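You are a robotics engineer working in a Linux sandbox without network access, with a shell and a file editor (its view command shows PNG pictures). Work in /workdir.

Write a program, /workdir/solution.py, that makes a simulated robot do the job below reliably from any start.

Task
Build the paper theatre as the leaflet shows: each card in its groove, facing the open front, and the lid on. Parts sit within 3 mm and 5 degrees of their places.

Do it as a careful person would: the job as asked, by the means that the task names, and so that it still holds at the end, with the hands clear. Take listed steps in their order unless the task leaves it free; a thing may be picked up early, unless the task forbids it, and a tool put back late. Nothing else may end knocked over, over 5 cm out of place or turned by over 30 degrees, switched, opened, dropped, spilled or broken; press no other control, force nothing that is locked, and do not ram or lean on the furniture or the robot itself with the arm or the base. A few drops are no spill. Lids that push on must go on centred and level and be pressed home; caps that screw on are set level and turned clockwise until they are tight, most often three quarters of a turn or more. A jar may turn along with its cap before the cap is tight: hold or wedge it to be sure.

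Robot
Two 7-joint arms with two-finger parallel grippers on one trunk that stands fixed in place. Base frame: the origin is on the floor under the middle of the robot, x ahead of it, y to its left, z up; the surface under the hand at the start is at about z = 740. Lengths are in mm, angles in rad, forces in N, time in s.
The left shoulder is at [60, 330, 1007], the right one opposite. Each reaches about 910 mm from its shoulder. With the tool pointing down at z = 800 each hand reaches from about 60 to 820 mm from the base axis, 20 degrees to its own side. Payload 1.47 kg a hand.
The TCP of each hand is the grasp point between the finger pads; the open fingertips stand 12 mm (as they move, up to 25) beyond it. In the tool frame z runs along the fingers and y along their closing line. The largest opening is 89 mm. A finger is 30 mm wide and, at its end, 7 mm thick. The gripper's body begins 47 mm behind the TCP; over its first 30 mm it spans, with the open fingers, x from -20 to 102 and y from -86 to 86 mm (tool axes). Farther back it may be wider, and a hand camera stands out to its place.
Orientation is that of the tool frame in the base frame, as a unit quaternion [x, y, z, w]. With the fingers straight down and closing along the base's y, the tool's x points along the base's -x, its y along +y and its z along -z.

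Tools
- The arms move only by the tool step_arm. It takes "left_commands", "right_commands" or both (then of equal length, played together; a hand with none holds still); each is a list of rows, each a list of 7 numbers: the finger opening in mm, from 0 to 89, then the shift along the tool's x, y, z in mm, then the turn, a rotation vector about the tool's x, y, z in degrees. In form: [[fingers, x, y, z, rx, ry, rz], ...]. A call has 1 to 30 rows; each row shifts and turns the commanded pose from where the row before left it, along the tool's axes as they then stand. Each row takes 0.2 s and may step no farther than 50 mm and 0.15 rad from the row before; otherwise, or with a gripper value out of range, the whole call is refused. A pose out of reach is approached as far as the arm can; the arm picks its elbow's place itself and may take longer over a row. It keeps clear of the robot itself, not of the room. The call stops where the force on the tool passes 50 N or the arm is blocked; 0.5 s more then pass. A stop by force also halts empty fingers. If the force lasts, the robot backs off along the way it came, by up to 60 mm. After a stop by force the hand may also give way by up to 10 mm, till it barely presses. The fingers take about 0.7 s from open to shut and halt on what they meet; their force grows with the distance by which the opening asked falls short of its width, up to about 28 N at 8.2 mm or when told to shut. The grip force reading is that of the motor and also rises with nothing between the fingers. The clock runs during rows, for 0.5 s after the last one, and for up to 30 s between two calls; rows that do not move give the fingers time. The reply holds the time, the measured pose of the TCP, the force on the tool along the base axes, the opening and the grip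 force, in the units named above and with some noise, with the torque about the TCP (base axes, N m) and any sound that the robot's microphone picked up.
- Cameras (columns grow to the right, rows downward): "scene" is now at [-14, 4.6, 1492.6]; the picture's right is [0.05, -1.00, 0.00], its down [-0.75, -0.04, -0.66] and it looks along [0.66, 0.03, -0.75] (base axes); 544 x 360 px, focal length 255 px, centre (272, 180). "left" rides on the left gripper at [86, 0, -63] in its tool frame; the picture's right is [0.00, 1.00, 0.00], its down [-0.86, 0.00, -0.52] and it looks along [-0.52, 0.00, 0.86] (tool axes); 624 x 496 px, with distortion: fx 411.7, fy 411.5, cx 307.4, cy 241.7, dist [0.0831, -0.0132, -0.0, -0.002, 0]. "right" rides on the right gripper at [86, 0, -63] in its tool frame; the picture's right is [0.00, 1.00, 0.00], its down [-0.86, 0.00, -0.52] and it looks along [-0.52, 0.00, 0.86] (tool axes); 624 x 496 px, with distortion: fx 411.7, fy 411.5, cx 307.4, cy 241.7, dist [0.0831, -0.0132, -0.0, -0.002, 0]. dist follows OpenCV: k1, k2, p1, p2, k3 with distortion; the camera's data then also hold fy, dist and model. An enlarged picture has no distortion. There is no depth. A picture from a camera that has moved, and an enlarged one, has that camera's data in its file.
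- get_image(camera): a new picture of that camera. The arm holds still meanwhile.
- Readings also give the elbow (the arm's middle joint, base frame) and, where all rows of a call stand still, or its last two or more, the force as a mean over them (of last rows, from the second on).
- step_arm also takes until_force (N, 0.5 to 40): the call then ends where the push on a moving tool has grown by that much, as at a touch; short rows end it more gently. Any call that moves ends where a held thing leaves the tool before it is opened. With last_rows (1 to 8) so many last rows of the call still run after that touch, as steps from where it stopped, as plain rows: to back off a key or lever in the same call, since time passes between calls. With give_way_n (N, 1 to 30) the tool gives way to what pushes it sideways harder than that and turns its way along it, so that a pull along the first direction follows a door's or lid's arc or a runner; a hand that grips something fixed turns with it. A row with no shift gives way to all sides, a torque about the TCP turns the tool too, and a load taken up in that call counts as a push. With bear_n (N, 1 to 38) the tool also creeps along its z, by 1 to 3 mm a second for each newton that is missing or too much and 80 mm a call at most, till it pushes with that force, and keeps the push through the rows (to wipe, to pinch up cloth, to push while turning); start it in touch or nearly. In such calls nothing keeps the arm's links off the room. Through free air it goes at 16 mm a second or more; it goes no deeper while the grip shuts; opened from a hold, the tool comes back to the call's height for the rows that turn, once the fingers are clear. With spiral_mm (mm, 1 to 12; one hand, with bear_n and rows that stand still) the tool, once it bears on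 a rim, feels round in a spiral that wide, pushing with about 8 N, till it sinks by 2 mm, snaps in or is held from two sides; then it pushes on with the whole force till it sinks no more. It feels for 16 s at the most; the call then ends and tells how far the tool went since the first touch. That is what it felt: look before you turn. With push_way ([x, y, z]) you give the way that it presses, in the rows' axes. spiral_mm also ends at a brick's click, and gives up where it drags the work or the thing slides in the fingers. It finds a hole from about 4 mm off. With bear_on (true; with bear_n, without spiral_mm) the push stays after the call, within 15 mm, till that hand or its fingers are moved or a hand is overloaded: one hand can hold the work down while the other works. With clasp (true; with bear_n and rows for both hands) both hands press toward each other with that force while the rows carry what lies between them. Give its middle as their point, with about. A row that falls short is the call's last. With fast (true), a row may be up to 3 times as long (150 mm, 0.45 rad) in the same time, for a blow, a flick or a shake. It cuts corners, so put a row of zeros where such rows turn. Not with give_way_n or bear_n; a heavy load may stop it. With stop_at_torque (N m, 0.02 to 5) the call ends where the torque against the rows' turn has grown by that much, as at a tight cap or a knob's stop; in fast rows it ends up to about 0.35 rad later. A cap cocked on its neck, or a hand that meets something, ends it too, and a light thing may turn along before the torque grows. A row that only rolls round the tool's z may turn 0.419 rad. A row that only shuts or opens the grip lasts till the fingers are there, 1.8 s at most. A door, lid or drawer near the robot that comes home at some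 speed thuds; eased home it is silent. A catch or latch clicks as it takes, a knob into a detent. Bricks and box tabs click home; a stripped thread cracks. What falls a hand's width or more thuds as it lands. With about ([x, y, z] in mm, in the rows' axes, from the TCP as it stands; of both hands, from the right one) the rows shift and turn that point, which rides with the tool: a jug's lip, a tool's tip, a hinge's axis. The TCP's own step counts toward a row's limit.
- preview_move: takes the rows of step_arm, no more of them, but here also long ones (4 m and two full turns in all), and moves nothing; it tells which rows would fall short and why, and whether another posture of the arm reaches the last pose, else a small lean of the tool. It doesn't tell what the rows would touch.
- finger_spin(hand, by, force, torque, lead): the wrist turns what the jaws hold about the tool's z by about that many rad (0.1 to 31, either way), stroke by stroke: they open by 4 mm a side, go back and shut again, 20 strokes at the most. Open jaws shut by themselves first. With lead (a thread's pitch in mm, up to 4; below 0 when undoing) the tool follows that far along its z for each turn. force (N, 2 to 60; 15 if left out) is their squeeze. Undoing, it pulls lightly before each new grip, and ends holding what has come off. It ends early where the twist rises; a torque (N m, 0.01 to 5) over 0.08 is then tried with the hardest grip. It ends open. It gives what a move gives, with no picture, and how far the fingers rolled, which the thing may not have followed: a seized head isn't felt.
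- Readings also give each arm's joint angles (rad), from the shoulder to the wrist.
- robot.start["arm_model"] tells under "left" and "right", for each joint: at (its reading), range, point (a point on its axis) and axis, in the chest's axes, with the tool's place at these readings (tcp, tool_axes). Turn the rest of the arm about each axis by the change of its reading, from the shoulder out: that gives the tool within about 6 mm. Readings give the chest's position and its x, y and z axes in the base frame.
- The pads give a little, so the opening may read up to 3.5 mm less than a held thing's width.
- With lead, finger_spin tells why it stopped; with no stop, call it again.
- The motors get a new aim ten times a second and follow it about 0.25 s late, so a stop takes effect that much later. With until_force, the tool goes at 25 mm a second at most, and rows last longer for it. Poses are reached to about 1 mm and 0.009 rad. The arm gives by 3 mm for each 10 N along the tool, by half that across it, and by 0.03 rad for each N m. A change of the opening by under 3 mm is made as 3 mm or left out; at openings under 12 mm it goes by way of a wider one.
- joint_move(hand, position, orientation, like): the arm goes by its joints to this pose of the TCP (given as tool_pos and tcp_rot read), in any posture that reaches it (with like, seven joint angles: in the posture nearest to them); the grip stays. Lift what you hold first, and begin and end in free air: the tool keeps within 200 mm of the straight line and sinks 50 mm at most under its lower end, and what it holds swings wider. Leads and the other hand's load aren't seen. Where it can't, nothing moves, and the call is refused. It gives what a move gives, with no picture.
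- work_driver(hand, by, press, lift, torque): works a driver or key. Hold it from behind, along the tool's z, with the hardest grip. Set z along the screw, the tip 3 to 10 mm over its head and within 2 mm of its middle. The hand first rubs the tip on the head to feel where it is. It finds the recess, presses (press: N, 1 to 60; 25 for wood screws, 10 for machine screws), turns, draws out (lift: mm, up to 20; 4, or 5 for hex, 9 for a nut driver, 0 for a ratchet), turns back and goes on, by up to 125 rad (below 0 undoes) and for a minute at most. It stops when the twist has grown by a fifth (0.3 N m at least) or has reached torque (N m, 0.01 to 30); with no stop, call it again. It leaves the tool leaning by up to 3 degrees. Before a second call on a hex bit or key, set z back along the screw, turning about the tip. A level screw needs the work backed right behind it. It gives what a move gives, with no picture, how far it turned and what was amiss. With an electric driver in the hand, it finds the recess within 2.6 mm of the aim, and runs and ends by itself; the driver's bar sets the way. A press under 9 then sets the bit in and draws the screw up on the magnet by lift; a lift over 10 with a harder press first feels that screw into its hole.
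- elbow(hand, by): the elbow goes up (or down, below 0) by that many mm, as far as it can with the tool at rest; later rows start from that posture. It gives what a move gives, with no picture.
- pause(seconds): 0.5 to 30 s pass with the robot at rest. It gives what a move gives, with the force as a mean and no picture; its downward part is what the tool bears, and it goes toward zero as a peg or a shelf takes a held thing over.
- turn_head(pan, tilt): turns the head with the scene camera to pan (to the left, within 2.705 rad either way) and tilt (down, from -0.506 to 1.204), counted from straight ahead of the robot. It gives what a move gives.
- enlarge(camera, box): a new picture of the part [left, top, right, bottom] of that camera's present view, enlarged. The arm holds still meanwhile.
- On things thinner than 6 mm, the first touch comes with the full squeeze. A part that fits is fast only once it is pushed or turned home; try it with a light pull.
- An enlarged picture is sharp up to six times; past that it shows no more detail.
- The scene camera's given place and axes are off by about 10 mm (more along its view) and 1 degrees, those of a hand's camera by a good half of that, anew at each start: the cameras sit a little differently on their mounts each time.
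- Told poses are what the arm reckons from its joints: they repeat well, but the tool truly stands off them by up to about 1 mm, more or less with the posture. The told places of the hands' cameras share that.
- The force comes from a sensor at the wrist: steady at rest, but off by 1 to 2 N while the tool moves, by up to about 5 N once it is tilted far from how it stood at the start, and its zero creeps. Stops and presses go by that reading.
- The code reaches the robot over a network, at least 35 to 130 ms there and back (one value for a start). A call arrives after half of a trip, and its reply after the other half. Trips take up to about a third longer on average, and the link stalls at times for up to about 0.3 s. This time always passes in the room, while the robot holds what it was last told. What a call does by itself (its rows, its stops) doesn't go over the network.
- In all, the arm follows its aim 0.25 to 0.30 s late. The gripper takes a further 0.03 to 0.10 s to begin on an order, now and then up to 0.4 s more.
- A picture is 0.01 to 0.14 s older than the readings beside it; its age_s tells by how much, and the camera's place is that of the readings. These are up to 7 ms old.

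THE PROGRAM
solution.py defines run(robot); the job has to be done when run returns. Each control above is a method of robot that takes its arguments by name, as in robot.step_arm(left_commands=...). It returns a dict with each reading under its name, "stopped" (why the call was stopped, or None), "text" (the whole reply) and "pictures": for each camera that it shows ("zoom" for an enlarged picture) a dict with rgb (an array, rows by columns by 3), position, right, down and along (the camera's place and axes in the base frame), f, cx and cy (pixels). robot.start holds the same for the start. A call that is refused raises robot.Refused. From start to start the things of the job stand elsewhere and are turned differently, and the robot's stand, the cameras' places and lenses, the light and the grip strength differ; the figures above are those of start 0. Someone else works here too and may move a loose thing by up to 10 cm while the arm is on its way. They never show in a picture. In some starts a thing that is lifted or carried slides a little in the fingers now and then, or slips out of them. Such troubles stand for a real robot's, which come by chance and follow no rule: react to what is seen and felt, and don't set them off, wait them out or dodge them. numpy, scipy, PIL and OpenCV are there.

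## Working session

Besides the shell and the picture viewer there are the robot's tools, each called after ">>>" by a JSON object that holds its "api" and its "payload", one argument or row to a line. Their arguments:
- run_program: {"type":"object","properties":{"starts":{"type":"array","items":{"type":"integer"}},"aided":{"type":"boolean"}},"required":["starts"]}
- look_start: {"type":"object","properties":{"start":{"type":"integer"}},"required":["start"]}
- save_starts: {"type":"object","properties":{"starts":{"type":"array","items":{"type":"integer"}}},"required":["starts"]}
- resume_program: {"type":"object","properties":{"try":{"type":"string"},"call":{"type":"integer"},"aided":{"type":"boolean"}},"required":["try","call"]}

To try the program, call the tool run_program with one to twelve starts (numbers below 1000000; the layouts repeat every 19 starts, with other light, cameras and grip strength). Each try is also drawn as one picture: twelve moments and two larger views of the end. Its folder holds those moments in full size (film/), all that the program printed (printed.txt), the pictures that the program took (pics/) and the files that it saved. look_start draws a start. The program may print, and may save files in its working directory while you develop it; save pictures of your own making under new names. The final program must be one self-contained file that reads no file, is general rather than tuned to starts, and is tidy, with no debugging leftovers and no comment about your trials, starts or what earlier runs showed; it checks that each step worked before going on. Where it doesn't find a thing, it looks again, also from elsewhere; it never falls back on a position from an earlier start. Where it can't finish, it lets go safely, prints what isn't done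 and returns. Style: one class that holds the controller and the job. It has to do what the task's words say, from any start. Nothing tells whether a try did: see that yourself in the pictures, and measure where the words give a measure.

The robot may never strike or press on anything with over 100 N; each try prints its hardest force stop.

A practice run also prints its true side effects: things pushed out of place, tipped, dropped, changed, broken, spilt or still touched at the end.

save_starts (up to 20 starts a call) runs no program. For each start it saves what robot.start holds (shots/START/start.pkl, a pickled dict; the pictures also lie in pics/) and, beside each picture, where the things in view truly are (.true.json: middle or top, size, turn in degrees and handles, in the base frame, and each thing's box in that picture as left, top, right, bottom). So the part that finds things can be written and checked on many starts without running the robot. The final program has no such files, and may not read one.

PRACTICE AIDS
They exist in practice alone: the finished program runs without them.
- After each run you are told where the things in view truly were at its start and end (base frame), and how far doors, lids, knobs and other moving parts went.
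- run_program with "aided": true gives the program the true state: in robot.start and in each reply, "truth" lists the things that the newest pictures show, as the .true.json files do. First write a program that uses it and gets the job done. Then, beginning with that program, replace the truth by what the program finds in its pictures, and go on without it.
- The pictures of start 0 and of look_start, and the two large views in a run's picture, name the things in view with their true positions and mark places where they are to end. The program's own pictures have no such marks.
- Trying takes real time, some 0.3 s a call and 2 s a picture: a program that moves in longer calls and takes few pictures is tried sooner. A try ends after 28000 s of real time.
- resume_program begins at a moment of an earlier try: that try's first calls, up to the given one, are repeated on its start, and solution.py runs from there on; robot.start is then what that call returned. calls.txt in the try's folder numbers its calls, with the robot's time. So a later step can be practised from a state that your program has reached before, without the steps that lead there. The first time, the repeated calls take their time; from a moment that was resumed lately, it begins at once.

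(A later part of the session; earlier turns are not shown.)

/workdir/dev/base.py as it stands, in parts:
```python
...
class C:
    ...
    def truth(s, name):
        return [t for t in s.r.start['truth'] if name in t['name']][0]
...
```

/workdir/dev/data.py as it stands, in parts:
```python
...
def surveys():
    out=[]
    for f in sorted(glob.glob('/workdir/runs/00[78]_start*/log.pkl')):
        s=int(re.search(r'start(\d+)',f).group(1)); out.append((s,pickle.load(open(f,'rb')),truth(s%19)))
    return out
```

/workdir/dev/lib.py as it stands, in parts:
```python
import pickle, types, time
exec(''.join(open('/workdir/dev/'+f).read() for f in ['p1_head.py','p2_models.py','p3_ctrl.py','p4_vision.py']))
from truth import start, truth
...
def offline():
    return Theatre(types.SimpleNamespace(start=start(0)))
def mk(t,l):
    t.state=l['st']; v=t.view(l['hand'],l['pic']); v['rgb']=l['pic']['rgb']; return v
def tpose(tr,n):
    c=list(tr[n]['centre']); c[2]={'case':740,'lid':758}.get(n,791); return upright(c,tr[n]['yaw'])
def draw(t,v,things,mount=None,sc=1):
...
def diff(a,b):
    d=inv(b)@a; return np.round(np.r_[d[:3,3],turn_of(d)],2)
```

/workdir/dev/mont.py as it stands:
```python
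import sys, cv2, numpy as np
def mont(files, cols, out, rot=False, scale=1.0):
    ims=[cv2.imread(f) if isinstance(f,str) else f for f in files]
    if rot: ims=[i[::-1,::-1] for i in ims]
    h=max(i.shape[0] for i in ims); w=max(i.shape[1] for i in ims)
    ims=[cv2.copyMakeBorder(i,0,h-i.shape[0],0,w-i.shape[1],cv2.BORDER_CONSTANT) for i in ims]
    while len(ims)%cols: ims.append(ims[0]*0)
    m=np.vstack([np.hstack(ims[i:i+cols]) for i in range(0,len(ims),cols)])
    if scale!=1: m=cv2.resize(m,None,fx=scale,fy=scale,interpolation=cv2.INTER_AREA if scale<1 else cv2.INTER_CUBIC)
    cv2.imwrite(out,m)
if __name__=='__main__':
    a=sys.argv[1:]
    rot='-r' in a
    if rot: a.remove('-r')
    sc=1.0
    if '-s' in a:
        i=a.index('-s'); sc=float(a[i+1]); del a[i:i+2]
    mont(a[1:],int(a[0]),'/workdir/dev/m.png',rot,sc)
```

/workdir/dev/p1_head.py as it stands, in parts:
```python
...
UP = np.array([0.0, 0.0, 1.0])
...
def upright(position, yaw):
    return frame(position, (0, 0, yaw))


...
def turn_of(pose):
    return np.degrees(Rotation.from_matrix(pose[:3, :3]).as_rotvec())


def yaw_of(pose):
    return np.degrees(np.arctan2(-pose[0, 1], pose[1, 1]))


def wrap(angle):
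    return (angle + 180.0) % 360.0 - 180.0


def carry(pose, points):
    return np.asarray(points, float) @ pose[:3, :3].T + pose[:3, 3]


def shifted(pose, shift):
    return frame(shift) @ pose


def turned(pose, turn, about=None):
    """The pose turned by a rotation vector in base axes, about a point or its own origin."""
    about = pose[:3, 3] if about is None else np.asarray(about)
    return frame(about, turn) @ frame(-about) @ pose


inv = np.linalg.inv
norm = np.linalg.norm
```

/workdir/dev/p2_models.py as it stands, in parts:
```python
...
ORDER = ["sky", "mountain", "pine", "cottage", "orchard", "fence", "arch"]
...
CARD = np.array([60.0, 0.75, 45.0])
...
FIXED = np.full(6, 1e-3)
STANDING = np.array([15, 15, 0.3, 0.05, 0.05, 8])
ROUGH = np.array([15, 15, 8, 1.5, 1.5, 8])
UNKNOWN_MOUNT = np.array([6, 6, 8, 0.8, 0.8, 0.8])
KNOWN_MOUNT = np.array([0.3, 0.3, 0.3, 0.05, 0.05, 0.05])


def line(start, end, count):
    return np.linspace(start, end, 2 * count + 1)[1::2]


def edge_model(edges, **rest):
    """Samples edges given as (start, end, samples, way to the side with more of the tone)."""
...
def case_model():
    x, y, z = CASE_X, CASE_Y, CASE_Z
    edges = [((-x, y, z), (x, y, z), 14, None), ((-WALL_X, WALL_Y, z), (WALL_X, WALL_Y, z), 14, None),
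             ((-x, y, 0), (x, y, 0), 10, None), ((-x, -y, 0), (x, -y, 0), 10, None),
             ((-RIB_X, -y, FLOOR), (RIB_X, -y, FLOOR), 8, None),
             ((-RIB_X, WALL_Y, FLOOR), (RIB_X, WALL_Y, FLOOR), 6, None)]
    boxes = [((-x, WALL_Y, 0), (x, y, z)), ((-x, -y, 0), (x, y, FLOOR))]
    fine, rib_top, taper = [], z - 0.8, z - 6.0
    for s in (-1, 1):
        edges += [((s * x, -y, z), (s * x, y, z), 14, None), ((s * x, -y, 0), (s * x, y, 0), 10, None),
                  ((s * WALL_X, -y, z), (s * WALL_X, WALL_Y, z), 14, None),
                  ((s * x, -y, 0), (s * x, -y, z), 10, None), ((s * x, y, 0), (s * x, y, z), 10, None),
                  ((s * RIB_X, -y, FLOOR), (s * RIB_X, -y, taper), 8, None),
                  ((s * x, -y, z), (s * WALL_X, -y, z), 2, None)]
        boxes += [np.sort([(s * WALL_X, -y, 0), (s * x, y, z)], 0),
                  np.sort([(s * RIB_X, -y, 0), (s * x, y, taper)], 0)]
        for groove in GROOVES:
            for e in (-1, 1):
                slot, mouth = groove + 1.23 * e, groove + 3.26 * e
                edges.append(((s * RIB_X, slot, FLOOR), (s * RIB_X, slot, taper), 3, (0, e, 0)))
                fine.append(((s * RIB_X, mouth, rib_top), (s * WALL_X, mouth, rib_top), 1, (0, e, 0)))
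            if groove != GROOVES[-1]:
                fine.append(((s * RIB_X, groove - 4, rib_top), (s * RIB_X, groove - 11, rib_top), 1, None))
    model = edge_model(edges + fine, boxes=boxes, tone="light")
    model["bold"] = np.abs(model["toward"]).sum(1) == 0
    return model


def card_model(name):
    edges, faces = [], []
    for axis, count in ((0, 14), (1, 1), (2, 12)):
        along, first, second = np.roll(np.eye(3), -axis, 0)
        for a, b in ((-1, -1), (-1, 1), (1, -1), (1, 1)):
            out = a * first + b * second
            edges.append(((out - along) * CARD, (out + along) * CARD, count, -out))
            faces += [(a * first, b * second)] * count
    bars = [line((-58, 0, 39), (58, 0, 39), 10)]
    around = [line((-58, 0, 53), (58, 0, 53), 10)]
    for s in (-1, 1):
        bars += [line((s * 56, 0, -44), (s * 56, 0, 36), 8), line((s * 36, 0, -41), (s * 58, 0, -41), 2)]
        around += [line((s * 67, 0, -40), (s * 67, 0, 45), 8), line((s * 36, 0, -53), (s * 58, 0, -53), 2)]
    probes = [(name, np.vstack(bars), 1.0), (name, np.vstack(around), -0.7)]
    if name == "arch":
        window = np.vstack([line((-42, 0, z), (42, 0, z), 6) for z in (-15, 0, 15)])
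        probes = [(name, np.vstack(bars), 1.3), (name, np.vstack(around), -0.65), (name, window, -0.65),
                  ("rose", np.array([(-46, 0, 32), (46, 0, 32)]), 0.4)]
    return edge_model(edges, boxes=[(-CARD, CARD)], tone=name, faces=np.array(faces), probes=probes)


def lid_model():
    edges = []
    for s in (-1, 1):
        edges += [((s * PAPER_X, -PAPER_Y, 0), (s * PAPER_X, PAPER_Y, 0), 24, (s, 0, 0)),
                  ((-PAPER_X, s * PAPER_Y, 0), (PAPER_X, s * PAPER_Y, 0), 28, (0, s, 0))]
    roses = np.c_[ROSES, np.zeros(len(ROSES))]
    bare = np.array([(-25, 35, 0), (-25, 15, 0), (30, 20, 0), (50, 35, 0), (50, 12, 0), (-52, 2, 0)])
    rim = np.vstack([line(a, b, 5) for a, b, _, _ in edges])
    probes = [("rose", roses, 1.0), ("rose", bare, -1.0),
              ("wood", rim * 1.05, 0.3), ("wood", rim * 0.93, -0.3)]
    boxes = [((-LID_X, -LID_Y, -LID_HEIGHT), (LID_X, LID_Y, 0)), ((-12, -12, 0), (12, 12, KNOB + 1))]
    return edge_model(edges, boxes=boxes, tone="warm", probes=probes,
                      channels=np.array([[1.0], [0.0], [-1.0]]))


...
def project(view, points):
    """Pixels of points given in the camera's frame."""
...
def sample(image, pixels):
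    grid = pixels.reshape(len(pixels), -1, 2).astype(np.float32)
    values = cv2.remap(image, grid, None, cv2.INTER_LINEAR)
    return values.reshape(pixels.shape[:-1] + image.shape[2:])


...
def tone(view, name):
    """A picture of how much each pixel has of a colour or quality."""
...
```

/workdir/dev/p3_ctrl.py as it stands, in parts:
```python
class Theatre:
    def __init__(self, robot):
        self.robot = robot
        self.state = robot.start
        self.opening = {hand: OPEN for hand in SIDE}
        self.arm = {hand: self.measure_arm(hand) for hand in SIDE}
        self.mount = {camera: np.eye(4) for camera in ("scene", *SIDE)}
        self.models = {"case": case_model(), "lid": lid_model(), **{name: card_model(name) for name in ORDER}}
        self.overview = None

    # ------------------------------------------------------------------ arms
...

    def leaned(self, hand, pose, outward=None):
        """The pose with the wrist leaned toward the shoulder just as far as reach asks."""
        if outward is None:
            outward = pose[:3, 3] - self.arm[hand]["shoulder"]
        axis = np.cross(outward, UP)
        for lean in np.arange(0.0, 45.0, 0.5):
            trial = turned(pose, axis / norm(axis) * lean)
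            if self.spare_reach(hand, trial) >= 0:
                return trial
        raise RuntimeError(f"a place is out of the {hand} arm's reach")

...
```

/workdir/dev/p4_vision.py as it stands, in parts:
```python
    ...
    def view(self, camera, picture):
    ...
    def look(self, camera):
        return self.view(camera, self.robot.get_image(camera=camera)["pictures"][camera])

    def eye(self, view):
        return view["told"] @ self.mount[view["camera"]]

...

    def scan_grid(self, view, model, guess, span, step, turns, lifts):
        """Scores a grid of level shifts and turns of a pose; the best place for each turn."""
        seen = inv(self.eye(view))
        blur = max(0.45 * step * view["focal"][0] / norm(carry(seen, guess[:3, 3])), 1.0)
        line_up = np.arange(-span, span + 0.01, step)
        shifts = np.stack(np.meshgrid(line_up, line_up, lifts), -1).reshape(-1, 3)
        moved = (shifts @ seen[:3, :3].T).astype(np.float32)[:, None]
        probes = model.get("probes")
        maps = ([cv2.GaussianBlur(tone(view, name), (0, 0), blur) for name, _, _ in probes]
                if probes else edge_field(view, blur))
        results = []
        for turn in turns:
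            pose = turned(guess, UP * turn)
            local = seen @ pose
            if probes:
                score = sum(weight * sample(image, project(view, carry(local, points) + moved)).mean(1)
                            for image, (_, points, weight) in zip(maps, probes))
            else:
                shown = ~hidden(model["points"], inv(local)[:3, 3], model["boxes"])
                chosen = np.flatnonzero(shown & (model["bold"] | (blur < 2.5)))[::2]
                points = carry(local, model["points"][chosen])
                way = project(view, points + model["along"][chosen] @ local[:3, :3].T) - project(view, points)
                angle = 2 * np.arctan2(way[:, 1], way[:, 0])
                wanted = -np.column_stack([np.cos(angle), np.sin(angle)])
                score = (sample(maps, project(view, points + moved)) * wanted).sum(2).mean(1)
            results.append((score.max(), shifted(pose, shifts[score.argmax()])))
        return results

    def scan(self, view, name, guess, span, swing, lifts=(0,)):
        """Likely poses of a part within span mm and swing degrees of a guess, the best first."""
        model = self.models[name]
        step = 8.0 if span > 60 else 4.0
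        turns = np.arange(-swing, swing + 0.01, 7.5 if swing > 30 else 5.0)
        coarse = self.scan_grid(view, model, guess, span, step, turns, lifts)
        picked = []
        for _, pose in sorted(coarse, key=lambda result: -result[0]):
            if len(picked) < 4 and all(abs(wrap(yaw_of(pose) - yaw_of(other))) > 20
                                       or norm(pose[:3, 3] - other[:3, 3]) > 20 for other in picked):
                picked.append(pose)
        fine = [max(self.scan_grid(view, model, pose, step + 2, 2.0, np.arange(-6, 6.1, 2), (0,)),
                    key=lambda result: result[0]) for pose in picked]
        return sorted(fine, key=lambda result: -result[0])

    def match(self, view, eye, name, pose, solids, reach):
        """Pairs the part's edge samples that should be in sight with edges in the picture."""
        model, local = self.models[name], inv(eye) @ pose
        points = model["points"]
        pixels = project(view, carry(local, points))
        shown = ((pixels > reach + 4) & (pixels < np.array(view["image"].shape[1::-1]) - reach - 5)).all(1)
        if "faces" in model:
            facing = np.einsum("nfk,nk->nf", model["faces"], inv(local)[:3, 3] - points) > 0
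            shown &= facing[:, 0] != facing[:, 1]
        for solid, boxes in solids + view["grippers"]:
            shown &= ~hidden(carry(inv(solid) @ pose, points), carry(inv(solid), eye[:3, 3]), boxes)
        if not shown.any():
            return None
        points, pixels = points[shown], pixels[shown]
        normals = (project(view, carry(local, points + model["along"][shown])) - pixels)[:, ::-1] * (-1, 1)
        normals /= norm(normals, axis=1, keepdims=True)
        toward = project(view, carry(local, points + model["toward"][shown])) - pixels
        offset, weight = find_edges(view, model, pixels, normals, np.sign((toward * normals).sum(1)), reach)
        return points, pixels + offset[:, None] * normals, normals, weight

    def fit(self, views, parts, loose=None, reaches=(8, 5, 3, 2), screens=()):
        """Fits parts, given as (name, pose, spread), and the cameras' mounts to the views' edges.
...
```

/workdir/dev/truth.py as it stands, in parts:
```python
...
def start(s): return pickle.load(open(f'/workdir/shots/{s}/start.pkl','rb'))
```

View /workdir/dev/m.png

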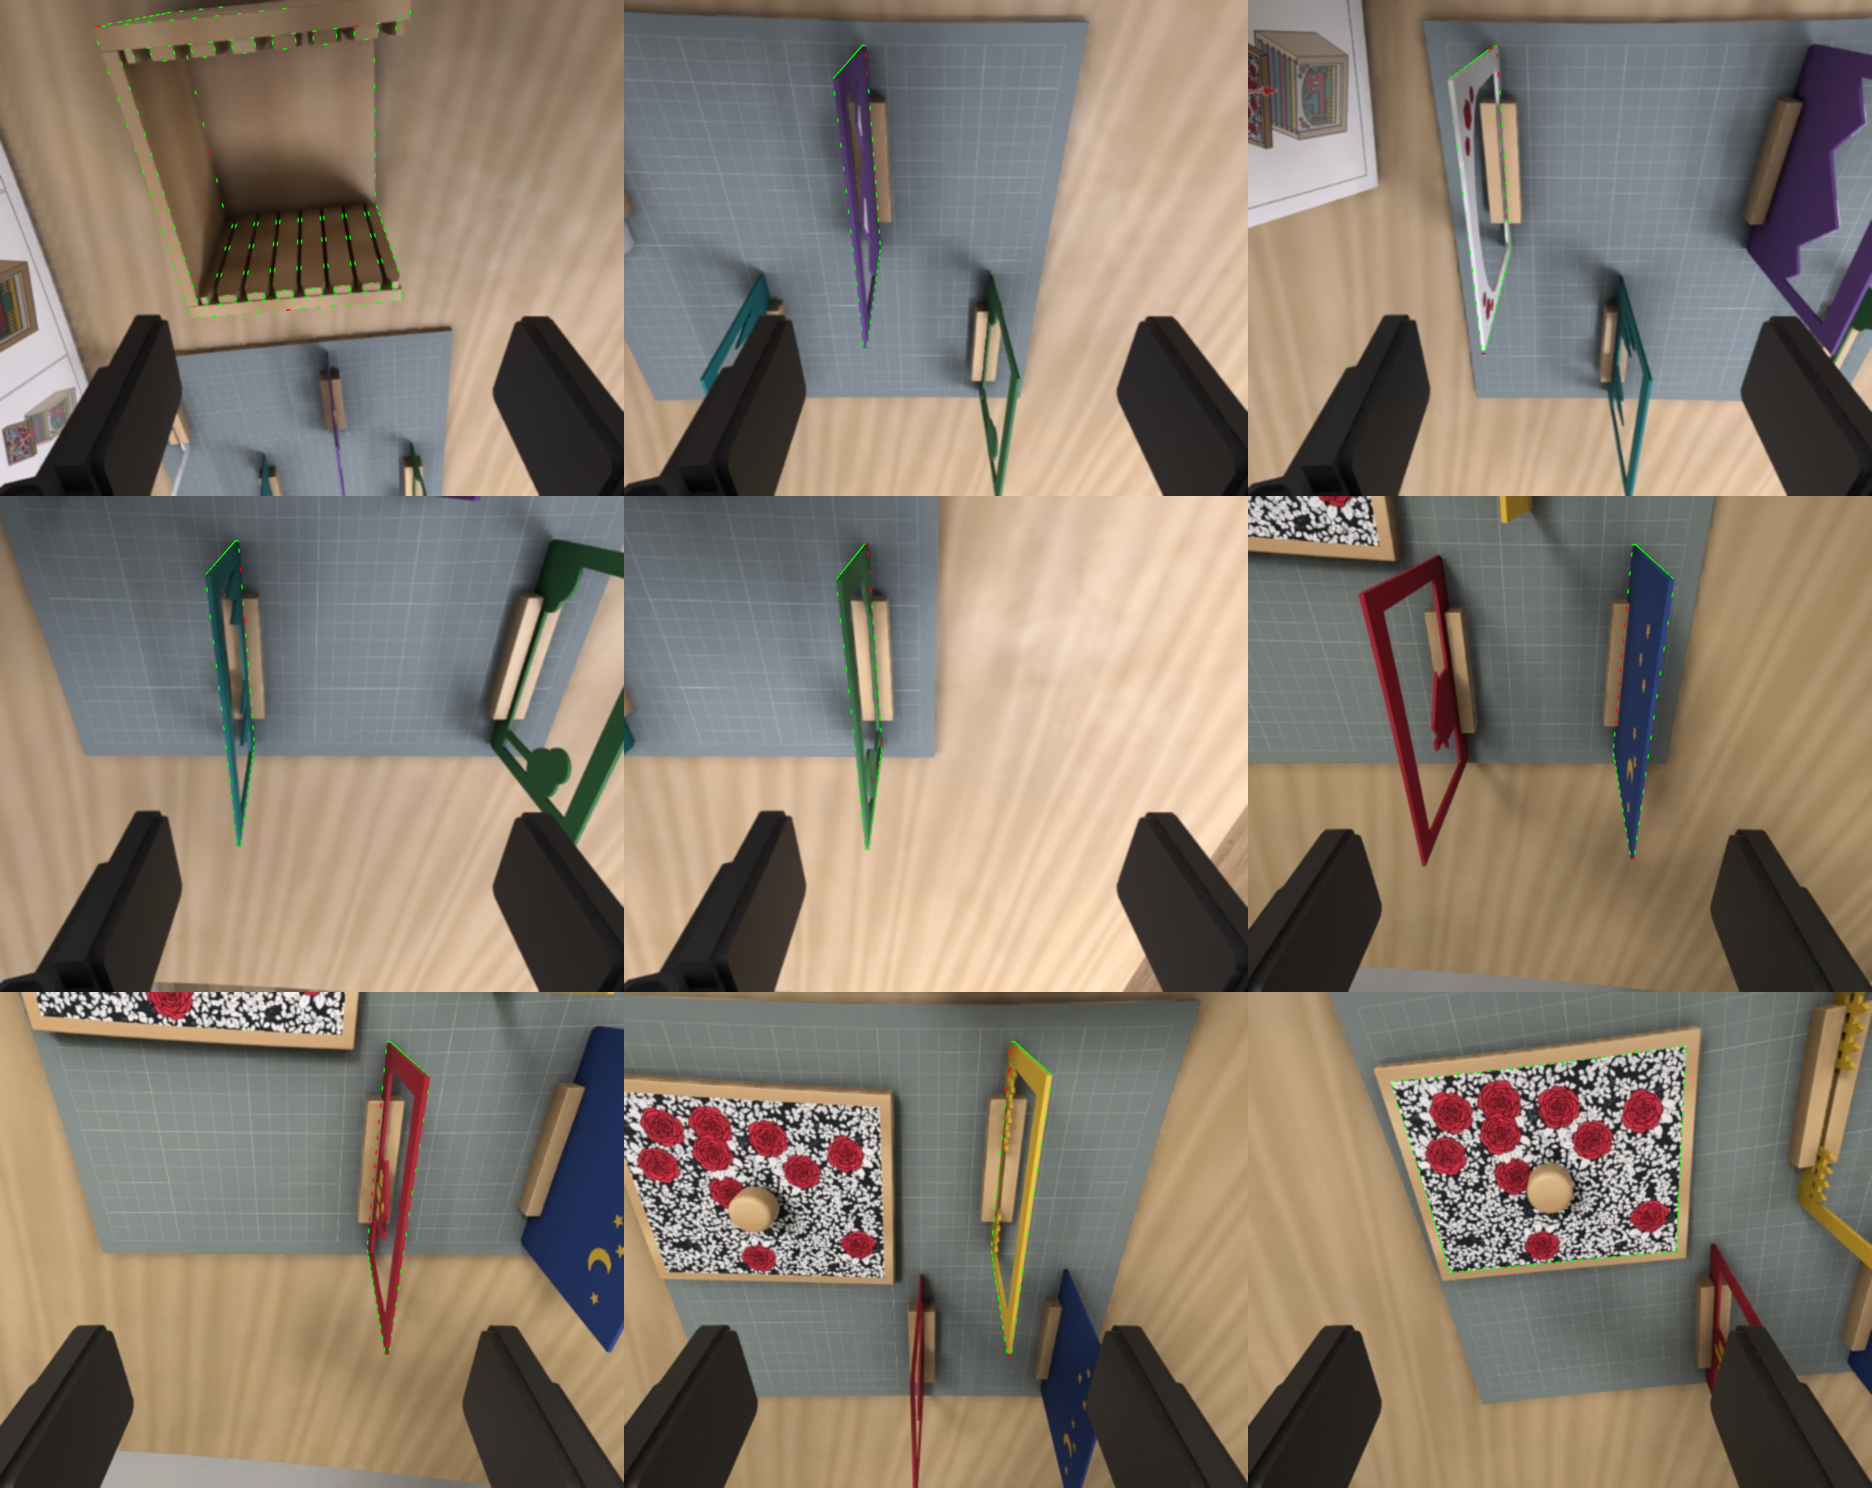

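```bash
cd /workdir/dev; cat > t3.py <<'E'
from lib import *
t=offline(); ims=[]
for s in range(19):
    st=start(s); t.state=st; v=t.view('scene',st['pictures']['scene']); tr=truth(s)
    xs=np.arange(1000,100,-3.); ys=np.arange(660,-540,-3.)
    P=np.stack([*np.meshgrid(xs,ys,indexing='ij'),np.full((len(xs),len(ys)),740.)],-1)
    im=sample(st['pictures']['scene']['rgb'].astype(np.float32),project(v,carry(inv(v['told']),P)))[:,:,::-1].astype(np.uint8).copy()
    for x in (300,400,500): cv2.line(im,(0,int((1000-x)/3)),(399,int((1000-x)/3)),(255,255,255),1)
    cv2.line(im,(220,0),(220,300),(255,255,255),1)
    cv2.putText(im,str(s),(5,20),0,.7,(0,0,255),2)
    ims.append(im)
mont(ims,5,'m.png',scale=.9)
E
python3 t3.py
```

```text
(no output)
```

View /workdir/dev/m.png

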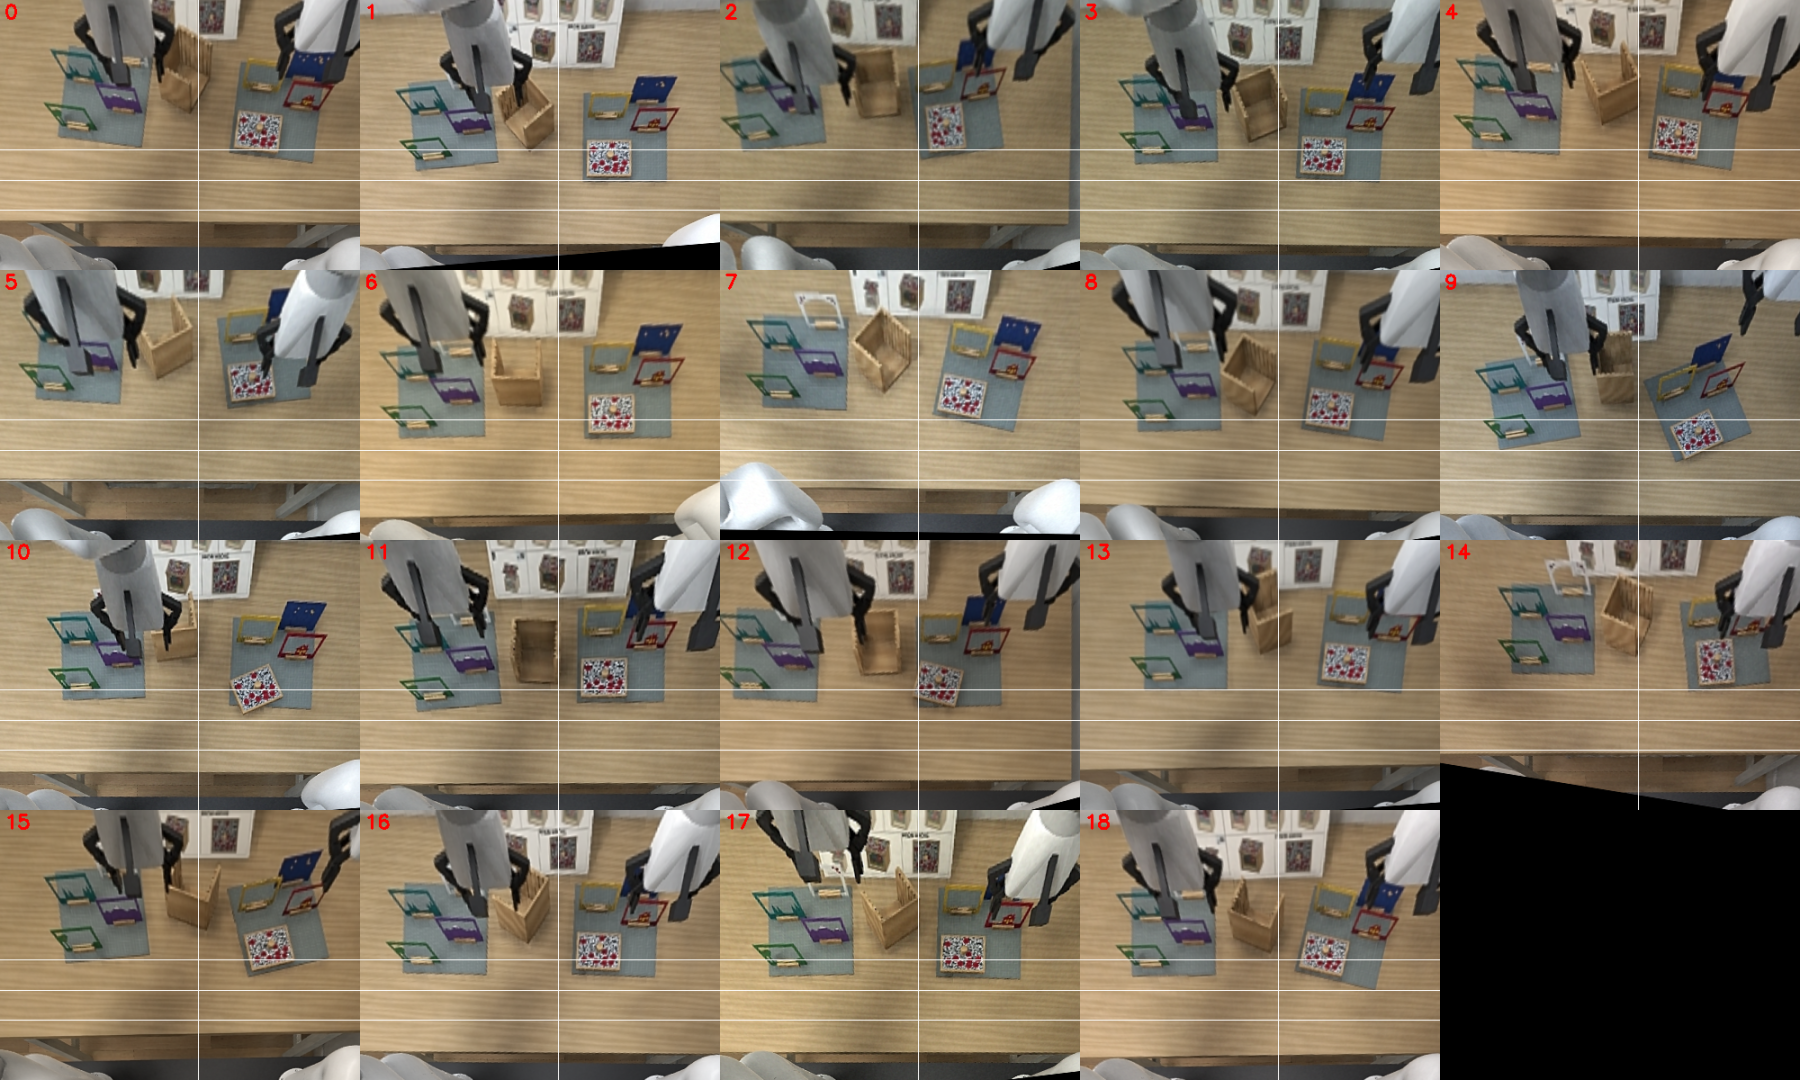

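```bash
cd /workdir/dev; cat > t4.py <<'E'
from lib import *; from data import surveys
t=offline(); ims=[]
for s,log,tr in surveys():
  for l in log[4:]:
    n=l['tag']
    if (s,n) not in [(23,'case'),(24,'case'),(20,'arch'),(24,'arch'),(27,'fence'),(14,'pine')]: continue
    v=mk(t,l); P=tpose(tr,n)
    res=t.scan(v,n,P,50,15,lifts=(-8,0,8))
    for sc,p in res:
        (q,),(sh,),_=t.fit([v],[(n,p,ROUGH)],reaches=(10,6,4,2)); print(s,n,round(sc,2),round(sh,2),diff(p,P),diff(q,P))
    (q,),(sh,),_=t.fit([v],[(n,res[0][1],ROUGH)],reaches=(10,6,4,2))
    ims.append(draw(t,v,[(n,q)]))
mont(ims,3,'m.png')
E
python3 t4.py
```

```text
14 pine 0.58 0.7 [-7.96 -2.14 -8.    0.    0.    2.  ] [-6.65 -2.77 -6.76  1.79 -0.55  0.84]
20 arch 0.77 0.93 [0.21 1.99 8.   0.   0.   0.  ] [-0.38  1.47  7.8  -1.45  1.34  0.19]
23 case 0.46 0.94 [ 0.92 -2.67  0.    0.    0.    0.  ] [ 0.76 -2.9  -5.13 -0.33 -0.54  0.09]
23 case 0.22 0.29 [ 27.66   6.53  -8.     0.     0.   -19.  ] [ 28.35   7.68  -8.75   1.37  -0.03 -19.66]
23 case 0.08 0.3 [-44.54 -18.33  -8.     0.     0.     9.  ] [-43.61 -19.09  -9.78  -0.43   0.29   8.98]
24 case 0.55 0.86 [ 0.78 -2.72  0.    0.    0.   -0.  ] [ 0.48 -1.71  1.59  0.04 -0.31 -0.26]
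24 arch 0.68 0.85 [-2.1   1.89  0.    0.    0.   -0.  ] [-1.34  1.31  3.05 -1.43  0.88 -0.37]
24 arch 0.3 0.32 [23.98 39.31  0.    0.    0.   19.  ] [24.31 40.37 -1.55  0.15  0.19 18.98]
27 fence 0.78 0.85 [-4.46  3.48  8.    0.    0.   -0.  ] [-5.1   2.58 11.1   3.   -0.35 -0.2 ]
27 fence 0.67 0.83 [ 1.01  8.18 -8.    0.    0.   -4.  ] [-4.98  2.83 10.21  2.93 -0.32 -0.21]
```

View /workdir/dev/m.png

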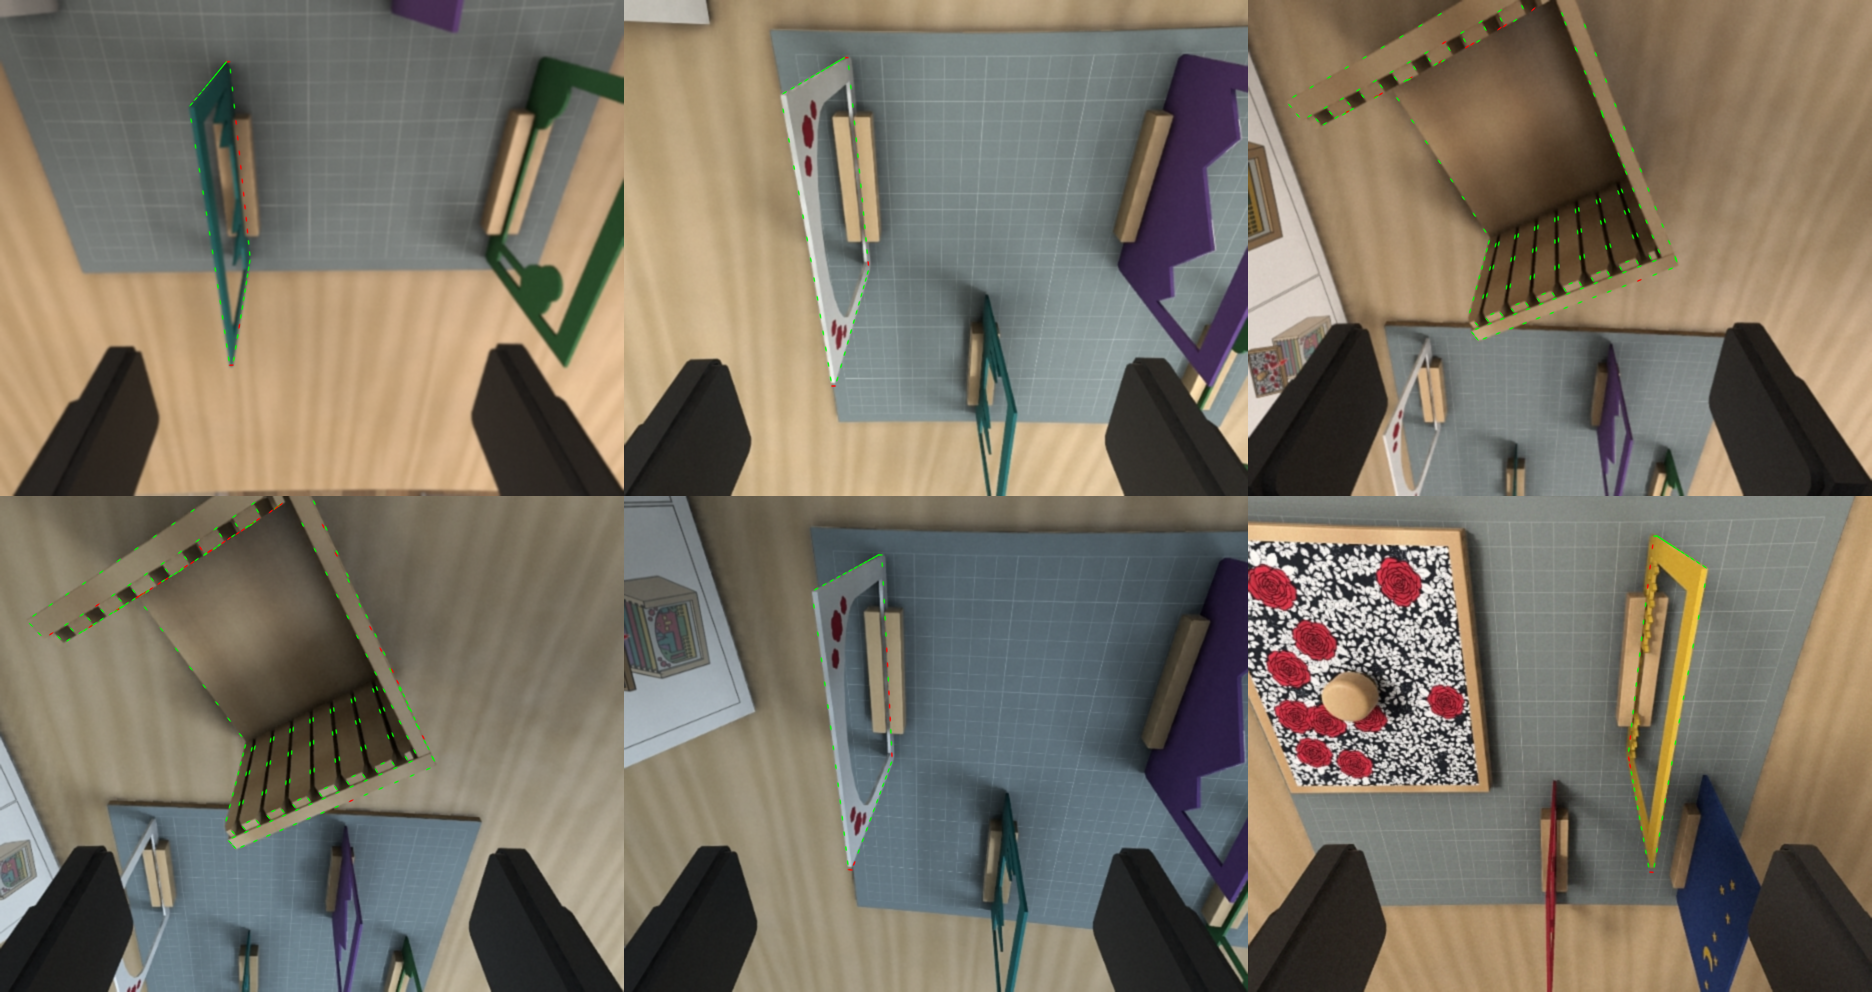

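```bash
cd /workdir/dev; df -h /workdir | tail -1
python3 - <<'E'
import re
s=open('p2_models.py').read()
s=s.replace('''UNKNOWN_MOUNT = np.array([6, 6, 8, 0.8, 0.8, 0.8])
KNOWN_MOUNT = np.array([0.3, 0.3, 0.3, 0.05, 0.05, 0.05])
''','''LEANING = np.array([15, 15, 1, 2.5, 0.5, 8])
PINCHED = np.array([5, 1, 5, 1, 4, 1])
UNKNOWN_MOUNT = np.array([8, 8, 10, 0.8, 0.8, 0.8])
KNOWN_MOUNT = np.array([1, 1, 1, 0.05, 0.05, 0.05])
''')
s=s.replace('''STANDING = np.array([15, 15, 0.3, 0.05, 0.05, 8])''','''STANDING = np.array([15, 15, 1, 0.3, 0.3, 8])''')
s=s.replace('''model = edge_model(edges + fine, boxes=boxes, tone="light")''','''model = edge_model(edges + fine, boxes=boxes, tone="light", full=0.35)''')
s=s.replace('''def card_model(name):''','''def card_model(name, in_stand):''')
s=s.replace('''    return edge_model(edges, boxes=[(-CARD, CARD)], tone=name, faces=np.array(faces), probes=probes)''','''    boxes = [(-CARD, CARD)]
    if in_stand:
        boxes.append(((-31, -9, -46), (31, 9, -33)))
        probes += [("wood", line((-28, -7, -35), (28, -7, -35), 6), 0.5),
                   ("wood", line((-28, -26, -45), (28, -26, -45), 6), -0.5)]
    return edge_model(edges, boxes=boxes, tone=name, faces=np.array(faces), probes=probes,
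                      full=0.9 if in_stand else 0.55)''')
s=s.replace('''tone="warm", probes=probes,
''','''tone="warm", probes=probes, full=1.05,
''')
open('p2_models.py','w').write(s)

s=open('p3_ctrl.py').read()
s=s.replace('''        self.models = {"case": case_model(), "lid": lid_model(), **{name: card_model(name) for name in ORDER}}
        self.overview = None
''','''        self.models = {"case": case_model(), "lid": lid_model()}
        for name in ORDER:
            self.models[name] = card_model(name, in_stand=False)
            self.models["standing " + name] = card_model(name, in_stand=True)
        self.overview = None
        self.place = {}
        self.done = []
''')
s=s.replace('''    def leaned(self, hand, pose, outward=None):''','''    def leaned(self, hand, pose, outward=None, about=None):''')
s=s.replace('''trial = turned(pose, axis / norm(axis) * lean)''','''trial = turned(pose, axis / norm(axis) * lean, about)''')
open('p3_ctrl.py','w').write(s)

s=open('p4_vision.py').read()
s=s.replace('''    def scan_grid(self, view, model, guess, span, step, turns, lifts):
        """Scores a grid of level shifts and turns of a pose; the best place for each turn."""''','''    def scan_grid(self, view, model, guess, span, step, turns, lift, axes):
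        """Scores shifts along two axes and turns about the third; the best place for each turn."""''')
s=s.replace('''np.meshgrid(line_up, line_up, lifts), -1).reshape(-1, 3)''','''np.meshgrid(line_up, line_up, lift), -1).reshape(-1, 3) @ axes.T''')
s=s.replace('''pose = turned(guess, UP * turn)''','''pose = turned(guess, axes[:, 2] * turn)''')
a=s.index('    def scan(self'); b=s.index('    def match(')
s=s[:a]+'''    def scan(self, view, name, guess, span, swing, lift, axes):
        """Likely poses of a part within span mm and swing degrees of a guess, with their scores."""
        model = self.models[name]
        step = 8.0 if span > 60 else 4.0
        count = np.ceil(swing / (7.5 if swing > 30 else 5.0))
        turns = np.linspace(-swing, swing, int(2 * count + 1))
        coarse = self.scan_grid(view, model, guess, span, step, turns, lift, axes)
        picked = []
        for _, pose in sorted(coarse, key=lambda result: -result[0]):
            gaps = [inv(other) @ pose for other in picked]
            if len(picked) < 3 and all(norm(gap[:3, 3]) > 15 or norm(turn_of(gap)) > 16 for gap in gaps):
                picked.append(pose)
        return [max(self.scan_grid(view, model, pose, step + 2, 2.0, np.arange(-6, 6.1, 2), 0, axes),
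                    key=lambda result: result[0]) for pose in picked]

    def locate(self, view, name, guess, span, swing, spread, lifts=(0,), axes=np.eye(3), screens=()):
        """How sure it is, from 0 to 1, and the pose of the part that fits best near a guess."""
        found = [result for lift in lifts for result in self.scan(view, name, guess, span, swing, lift, axes)]
        top = max(score for score, _ in found)
        best = 0.0, guess
        for score, pose in found:
            if score > max(0.7 * top, 0):
                (pose,), (share,), _ = self.fit([view], [(name, pose, spread)], screens=screens)
                sure = share * min(score / self.models[name]["full"], 1.0)
                best = max(best, (sure, pose), key=lambda result: result[0])
        return best

'''+s[b:]
open('p4_vision.py','w').write(s)
E
cat > t1.py <<'E'
from lib import *; from data import surveys
import sys
t=offline(); rng=np.random.default_rng(0)
for s,log,tr in surveys():
    out=[]; t0=time.time()
    tiles=[mk(t,l) for l in log[1:4]]
    for n in ['case','lid']+ORDER:
        P=tpose(tr,n); m=n if n in('case','lid') else 'standing '+n
        res=[t.locate(v,m,upright((640,y,P[2,3]),-90),260,180 if n in('case','lid') else 60,ROUGH) for v,y in zip(tiles,(420,80,-260))]
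        res.sort(key=lambda r:-r[0])
        sc,p=res[0]
        wrong=[r[0] for r in res if norm(r[1][:3,3]-p[:3,3])>40]
        out.append(f"{n[:3]} {sc:.2f}/{max(wrong,default=0):.2f} {norm(p[:2,3]-P[:2,3]):.0f} {wrap(yaw_of(p)-yaw_of(P)):.0f}")
    print(s,' | '.join(out),f'{time.time()-t0:.0f}s',flush=True)
    out=[]; t0=time.time()
    for l in log[4:]:
        n=l['tag']; v=mk(t,l); P=tpose(tr,n); m=n if n in('case','lid') else 'standing '+n
        g=shifted(turned(P,UP*rng.uniform(-8,8)),(*rng.uniform(-30,30,2),0))
        sc,q=t.locate(v,m,g,56,15,ROUGH,lifts=(-14,-7,0,7,14))
        d=diff(q,P); out.append(f"{n[:3]} {sc:.2f} {d[0]:.0f},{d[1]:.0f},{d[2]:.0f}")
    print('   ',' | '.join(out),f'{time.time()-t0:.0f}s',flush=True)
E
python3 t1.py
```

```text
/dev/vda        252G  1.8G   80G   3% /
14 cas 0.99/0.26 7 0 | lid 1.00/0.10 7 -0 | sky 0.70/0.00 24 2 | mou 1.00/0.00 9 -0 | pin 0.89/0.00 14 -1 | cot 0.87/0.07 21 2 | orc 0.96/0.00 11 -0 | fen 0.89/0.00 18 2 | arc 0.91/0.34 12 -1 14s
    cas 0.93 -4,4,-6 | mou 0.96 -6,-2,-6 | arc 0.93 -5,-2,-5 | pin 0.87 -7,-3,-7 | orc 0.96 -6,-3,-7 | sky 0.96 -5,-4,-2 | cot 0.98 -4,-4,-2 | fen 0.98 -4,-5,-2 | lid 1.00 4,-4,-2 3s
7 cas 0.99/0.43 28 -1 | lid 1.00/0.10 24 -1 | sky 0.98/0.00 24 -1 | mou 0.98/0.00 24 -2 | pin 0.85/0.00 23 -2 | cot 1.00/0.00 24 -1 | orc 0.96/0.00 29 -1 | fen 0.98/0.00 22 -1 | arc 0.98/0.35 27 -1 13s
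    cas 0.95 -2,-3,4 | mou 0.98 2,-3,4 | arc 0.91 2,-3,4 | pin 0.98 1,-3,4 | orc 0.98 1,-3,3 | sky 0.98 -1,-5,1 | cot 0.98 -0,-5,1 | fen 0.96 -1,-6,2 | lid 1.00 -0,-6,1 3s
19 cas 0.99/0.30 19 -0 | lid 1.00/0.18 18 -0 | sky 0.98/0.00 21 -1 | mou 0.98/0.00 19 0 | pin 0.93/0.00 20 -0 | cot 1.00/0.09 19 -0 | orc 0.96/0.00 18 -0 | fen 0.91/0.00 20 -1 | arc 0.85/0.36 19 -0 12s
    cas 0.97 8,-16,2 | mou 0.98 17,0,3 | arc 0.96 17,0,3 | pin 0.98 17,0,3 | orc 0.98 17,0,2 | sky 0.98 -5,0,13 | cot 0.98 -5,-0,13 | fen 0.98 -5,-0,13 | lid 1.00 -5,-0,13 3s
20 cas 1.00/0.36 30 1 | lid 1.00/0.10 33 1 | sky 0.87/0.00 41 1 | mou 1.00/0.00 26 2 | pin 0.93/0.00 27 2 | cot 1.00/0.12 39 1 | orc 1.00/0.00 22 2 | fen 1.00/0.00 37 1 | arc 1.00/0.28 35 3 13s
    cas 1.00 -2,-0,7 | mou 0.98 -0,2,7 | arc 0.91 -0,2,8 | pin 0.98 -1,1,7 | orc 0.98 -0,1,7 | sky 0.98 -3,-1,-4 | cot 0.96 -3,-1,-3 | fen 0.93 -4,-1,-2 | lid 1.00 -2,-2,-3 2s
21 cas 0.81/0.32 16 -0 | lid 1.00/0.09 16 -1 | sky 0.85/0.00 16 -0 | mou 0.96/0.00 16 -1 | pin 0.83/0.00 18 -2 | cot 0.98/0.03 15 0 | orc 0.93/0.00 17 -1 | fen 1.00/0.00 15 -0 | arc 0.85/0.35 18 1 12s
    cas 0.98 0,-9,-9 | mou 0.98 1,-8,-9 | arc 0.91 1,-8,-8 | pin 0.98 2,-8,-9 | orc 0.98 1,-8,-9 | sky 0.96 -1,-4,-1 | cot 0.98 -1,-4,-0 | fen 0.98 -2,-4,0 | lid 1.00 4,-1,-0 3s
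22 cas 0.96/0.31 11 0 | lid 1.00/0.07 11 -1 | sky 1.00/0.00 10 -1 | mou 1.00/0.00 11 -0 | pin 0.89/0.00 11 -0 | cot 1.00/0.22 10 -0 | orc 0.98/0.00 11 0 | fen 1.00/0.00 9 -0 | arc 0.98/0.32 15 1 12s
    cas 0.95 4,-1,-2 | mou 0.96 3,2,-2 | arc 0.91 3,1,-1 | pin 0.98 3,1,-2 | orc 0.96 3,1,-2 | sky 0.98 -1,4,-8 | cot 0.98 -1,4,-8 | fen 0.96 -1,5,-8 | lid 1.00 -1,4,-8 3s
23 cas 0.93/0.37 7 0 | lid 1.00/0.11 5 0 | sky 1.00/0.00 2 -0 | mou 1.00/0.00 8 1 | pin 0.98/0.00 9 0 | cot 1.00/0.08 1 -0 | orc 0.98/0.00 9 0 | fen 1.00/0.00 5 -0 | arc 0.91/0.37 12 2 13s
    cas 0.60 0,-3,5 | mou 0.98 -1,2,-5 | arc 0.91 -1,2,-4 | pin 0.96 -1,2,-5 | orc 0.98 -1,2,-5 | sky 0.98 -2,-2,-9 | cot 0.98 -2,-2,-8 | fen 0.96 -2,-2,-8 | lid 1.00 -2,-2,-8 3s
24 cas 0.95/0.22 20 1 | lid 1.00/0.09 21 1 | sky 0.54/0.02 12 10 | mou 0.88/0.00 7 -1 | pin 0.80/0.00 1 -1 | cot 0.89/0.03 17 2 | orc 0.96/0.00 11 -0 | fen 0.96/0.00 20 1 | arc 0.87/0.36 12 -1 14s
    cas 0.86 0,-2,2 | mou 0.98 -0,1,2 | arc 0.93 -1,1,3 | pin 0.98 -1,2,2 | orc 0.98 -0,2,2 | sky 0.96 8,-1,-9 | cot 0.96 8,-3,-9 | fen 0.96 8,-2,-8 | lid 1.00 7,-4,-8 3s
25 cas 0.94/0.42 28 -0 | lid 1.00/0.10 28 0 | sky 0.96/0.00 44 -1 | mou 1.00/0.00 27 1 | pin 1.00/0.00 29 1 | cot 0.98/0.07 35 -0 | orc 0.96/0.00 26 1 | fen 0.98/0.00 30 -0 | arc 0.89/0.31 36 3 17s
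    cas 0.99 7,4,-8 | mou 0.96 -7,-4,-8 | arc 0.93 -8,-3,-7 | pin 0.98 -7,-4,-8 | orc 0.93 -6,-4,-8 | sky 0.93 7,-0,-13 | cot 0.98 7,-0,-13 | fen 0.96 7,-0,-12 | lid 1.00 8,-0,-13 3s
27 cas 1.00/0.41 13 1 | lid 1.00/0.09 13 1 | sky 0.98/0.00 17 0 | mou 1.00/0.00 14 1 | pin 0.98/0.00 15 1 | cot 1.00/0.08 16 0 | orc 0.93/0.00 12 1 | fen 1.00/0.00 15 0 | arc 0.96/0.39 16 1 18s
    cas 0.97 5,-5,-2 | mou 0.96 6,2,-1 | arc 0.93 6,1,-1 | pin 0.98 5,1,-1 | orc 0.98 5,2,-2 | sky 0.98 -6,3,9 | cot 0.98 -5,3,9 | fen 0.98 -5,2,9 | lid 1.00 -5,2,9 3s
28 cas 1.00/0.38 22 -1 | lid 1.00/0.15 18 -1 | sky 0.93/0.04 26 -1 | mou 1.00/0.01 23 -0 | pin 0.96/0.00 25 -1 | cot 0.98/0.10 24 -1 | orc 0.98/0.02 23 -1 | fen 1.00/0.05 24 -1 | arc 0.87/0.45 25 1 15s
    cas 0.96 -4,4,-3 | mou 0.98 -4,-5,-3 | arc 0.98 -5,-4,-3 | pin 0.93 -5,-4,-4 | orc 0.98 -4,-5,-3 | sky 0.96 6,-6,-7 | cot 0.98 6,-6,-7 | fen 0.96 6,-6,-7 | lid 1.00 3,-8,-7 3s
```

```bash
cd /workdir/dev; cat > t4.py <<'E'
from lib import *; from data import surveys
t=offline(); ims=[]; rng=np.random.default_rng(1)
for s,log,tr in surveys():
  if s in (23,24,21):
    v=mk(t,log[4]); P=tpose(tr,'case')
    for k in range(4):
      g=shifted(turned(P,UP*rng.uniform(-8,8)),(*rng.uniform(-30,30,2),0))
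      for lift in (-14,-7,0,7,14):
        sc,p=max(t.scan(v,'case',g,56,15,lift,np.eye(3)),key=lambda r:r[0])
        o=[]
        for R in [(8,5,3,2),(10,10,7,5,3,2)]:
            (q,),(sh,),_=t.fit([v],[('case',p,ROUGH)],reaches=R); o.append((round(sh,2),diff(q,P)[2]))
        if s==23 and k<2: print(s,lift,round(sc,2),diff(p,P),o)
    ims.append(draw(t,v,[('case',q)]))
  if s in (24,14):
    v=mk(t,log[3]); P=tpose(tr,'sky')
    sc,q=t.locate(v,'standing sky',upright((640,-260,791),-90),260,60,ROUGH)
    ims.append(draw(t,v,[('standing sky',q)])); ims.append(cv2.cvtColor((tone(v,'sky')*255).astype(np.uint8),8))
mont(ims,3,'m.png')
E
python3 t4.py
```

```text
23 -14 0.37 [  6.83  -9.24 -14.     0.     0.     0.28] [(np.float64(0.55), np.float64(-14.55)), (np.float64(0.54), np.float64(-16.37))]
23 -7 0.41 [ 0.52 -3.93 -7.    0.    0.    0.28] [(np.float64(0.94), np.float64(-5.13)), (np.float64(0.94), np.float64(-5.13))]
23 0 0.46 [-3.07 -2.18  0.    0.    0.    0.28] [(np.float64(0.94), np.float64(-5.11)), (np.float64(0.94), np.float64(-5.13))]
23 7 0.29 [ -0.27 -14.67   7.     0.     0.    -1.72] [(np.float64(0.46), np.float64(3.87)), (np.float64(0.46), np.float64(4.11))]
23 14 0.33 [ 0.52 -3.93 14.    0.    0.    0.28] [(np.float64(0.47), np.float64(14.86)), (np.float64(0.49), np.float64(14.92))]
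23 -14 0.45 [  5.54  -2.75 -14.     0.     0.    -0.74] [(np.float64(0.58), np.float64(-7.64)), (np.float64(0.58), np.float64(-7.66))]
23 -7 0.49 [ 1.07 -2.79 -7.    0.    0.   -0.74] [(np.float64(0.94), np.float64(-5.13)), (np.float64(0.94), np.float64(-5.13))]
23 0 0.45 [-3.4  -2.84  0.    0.    0.    1.26] [(np.float64(0.94), np.float64(-5.12)), (np.float64(0.94), np.float64(-5.13))]
23 7 0.39 [-0.73 -1.92  7.    0.    0.   -0.74] [(np.float64(0.62), np.float64(4.68)), (np.float64(0.61), np.float64(4.67))]
23 14 0.36 [ 1.07 -2.79 14.    0.    0.   -0.74] [(np.float64(0.47), np.float64(13.83)), (np.float64(0.55), np.float64(12.48))]
```

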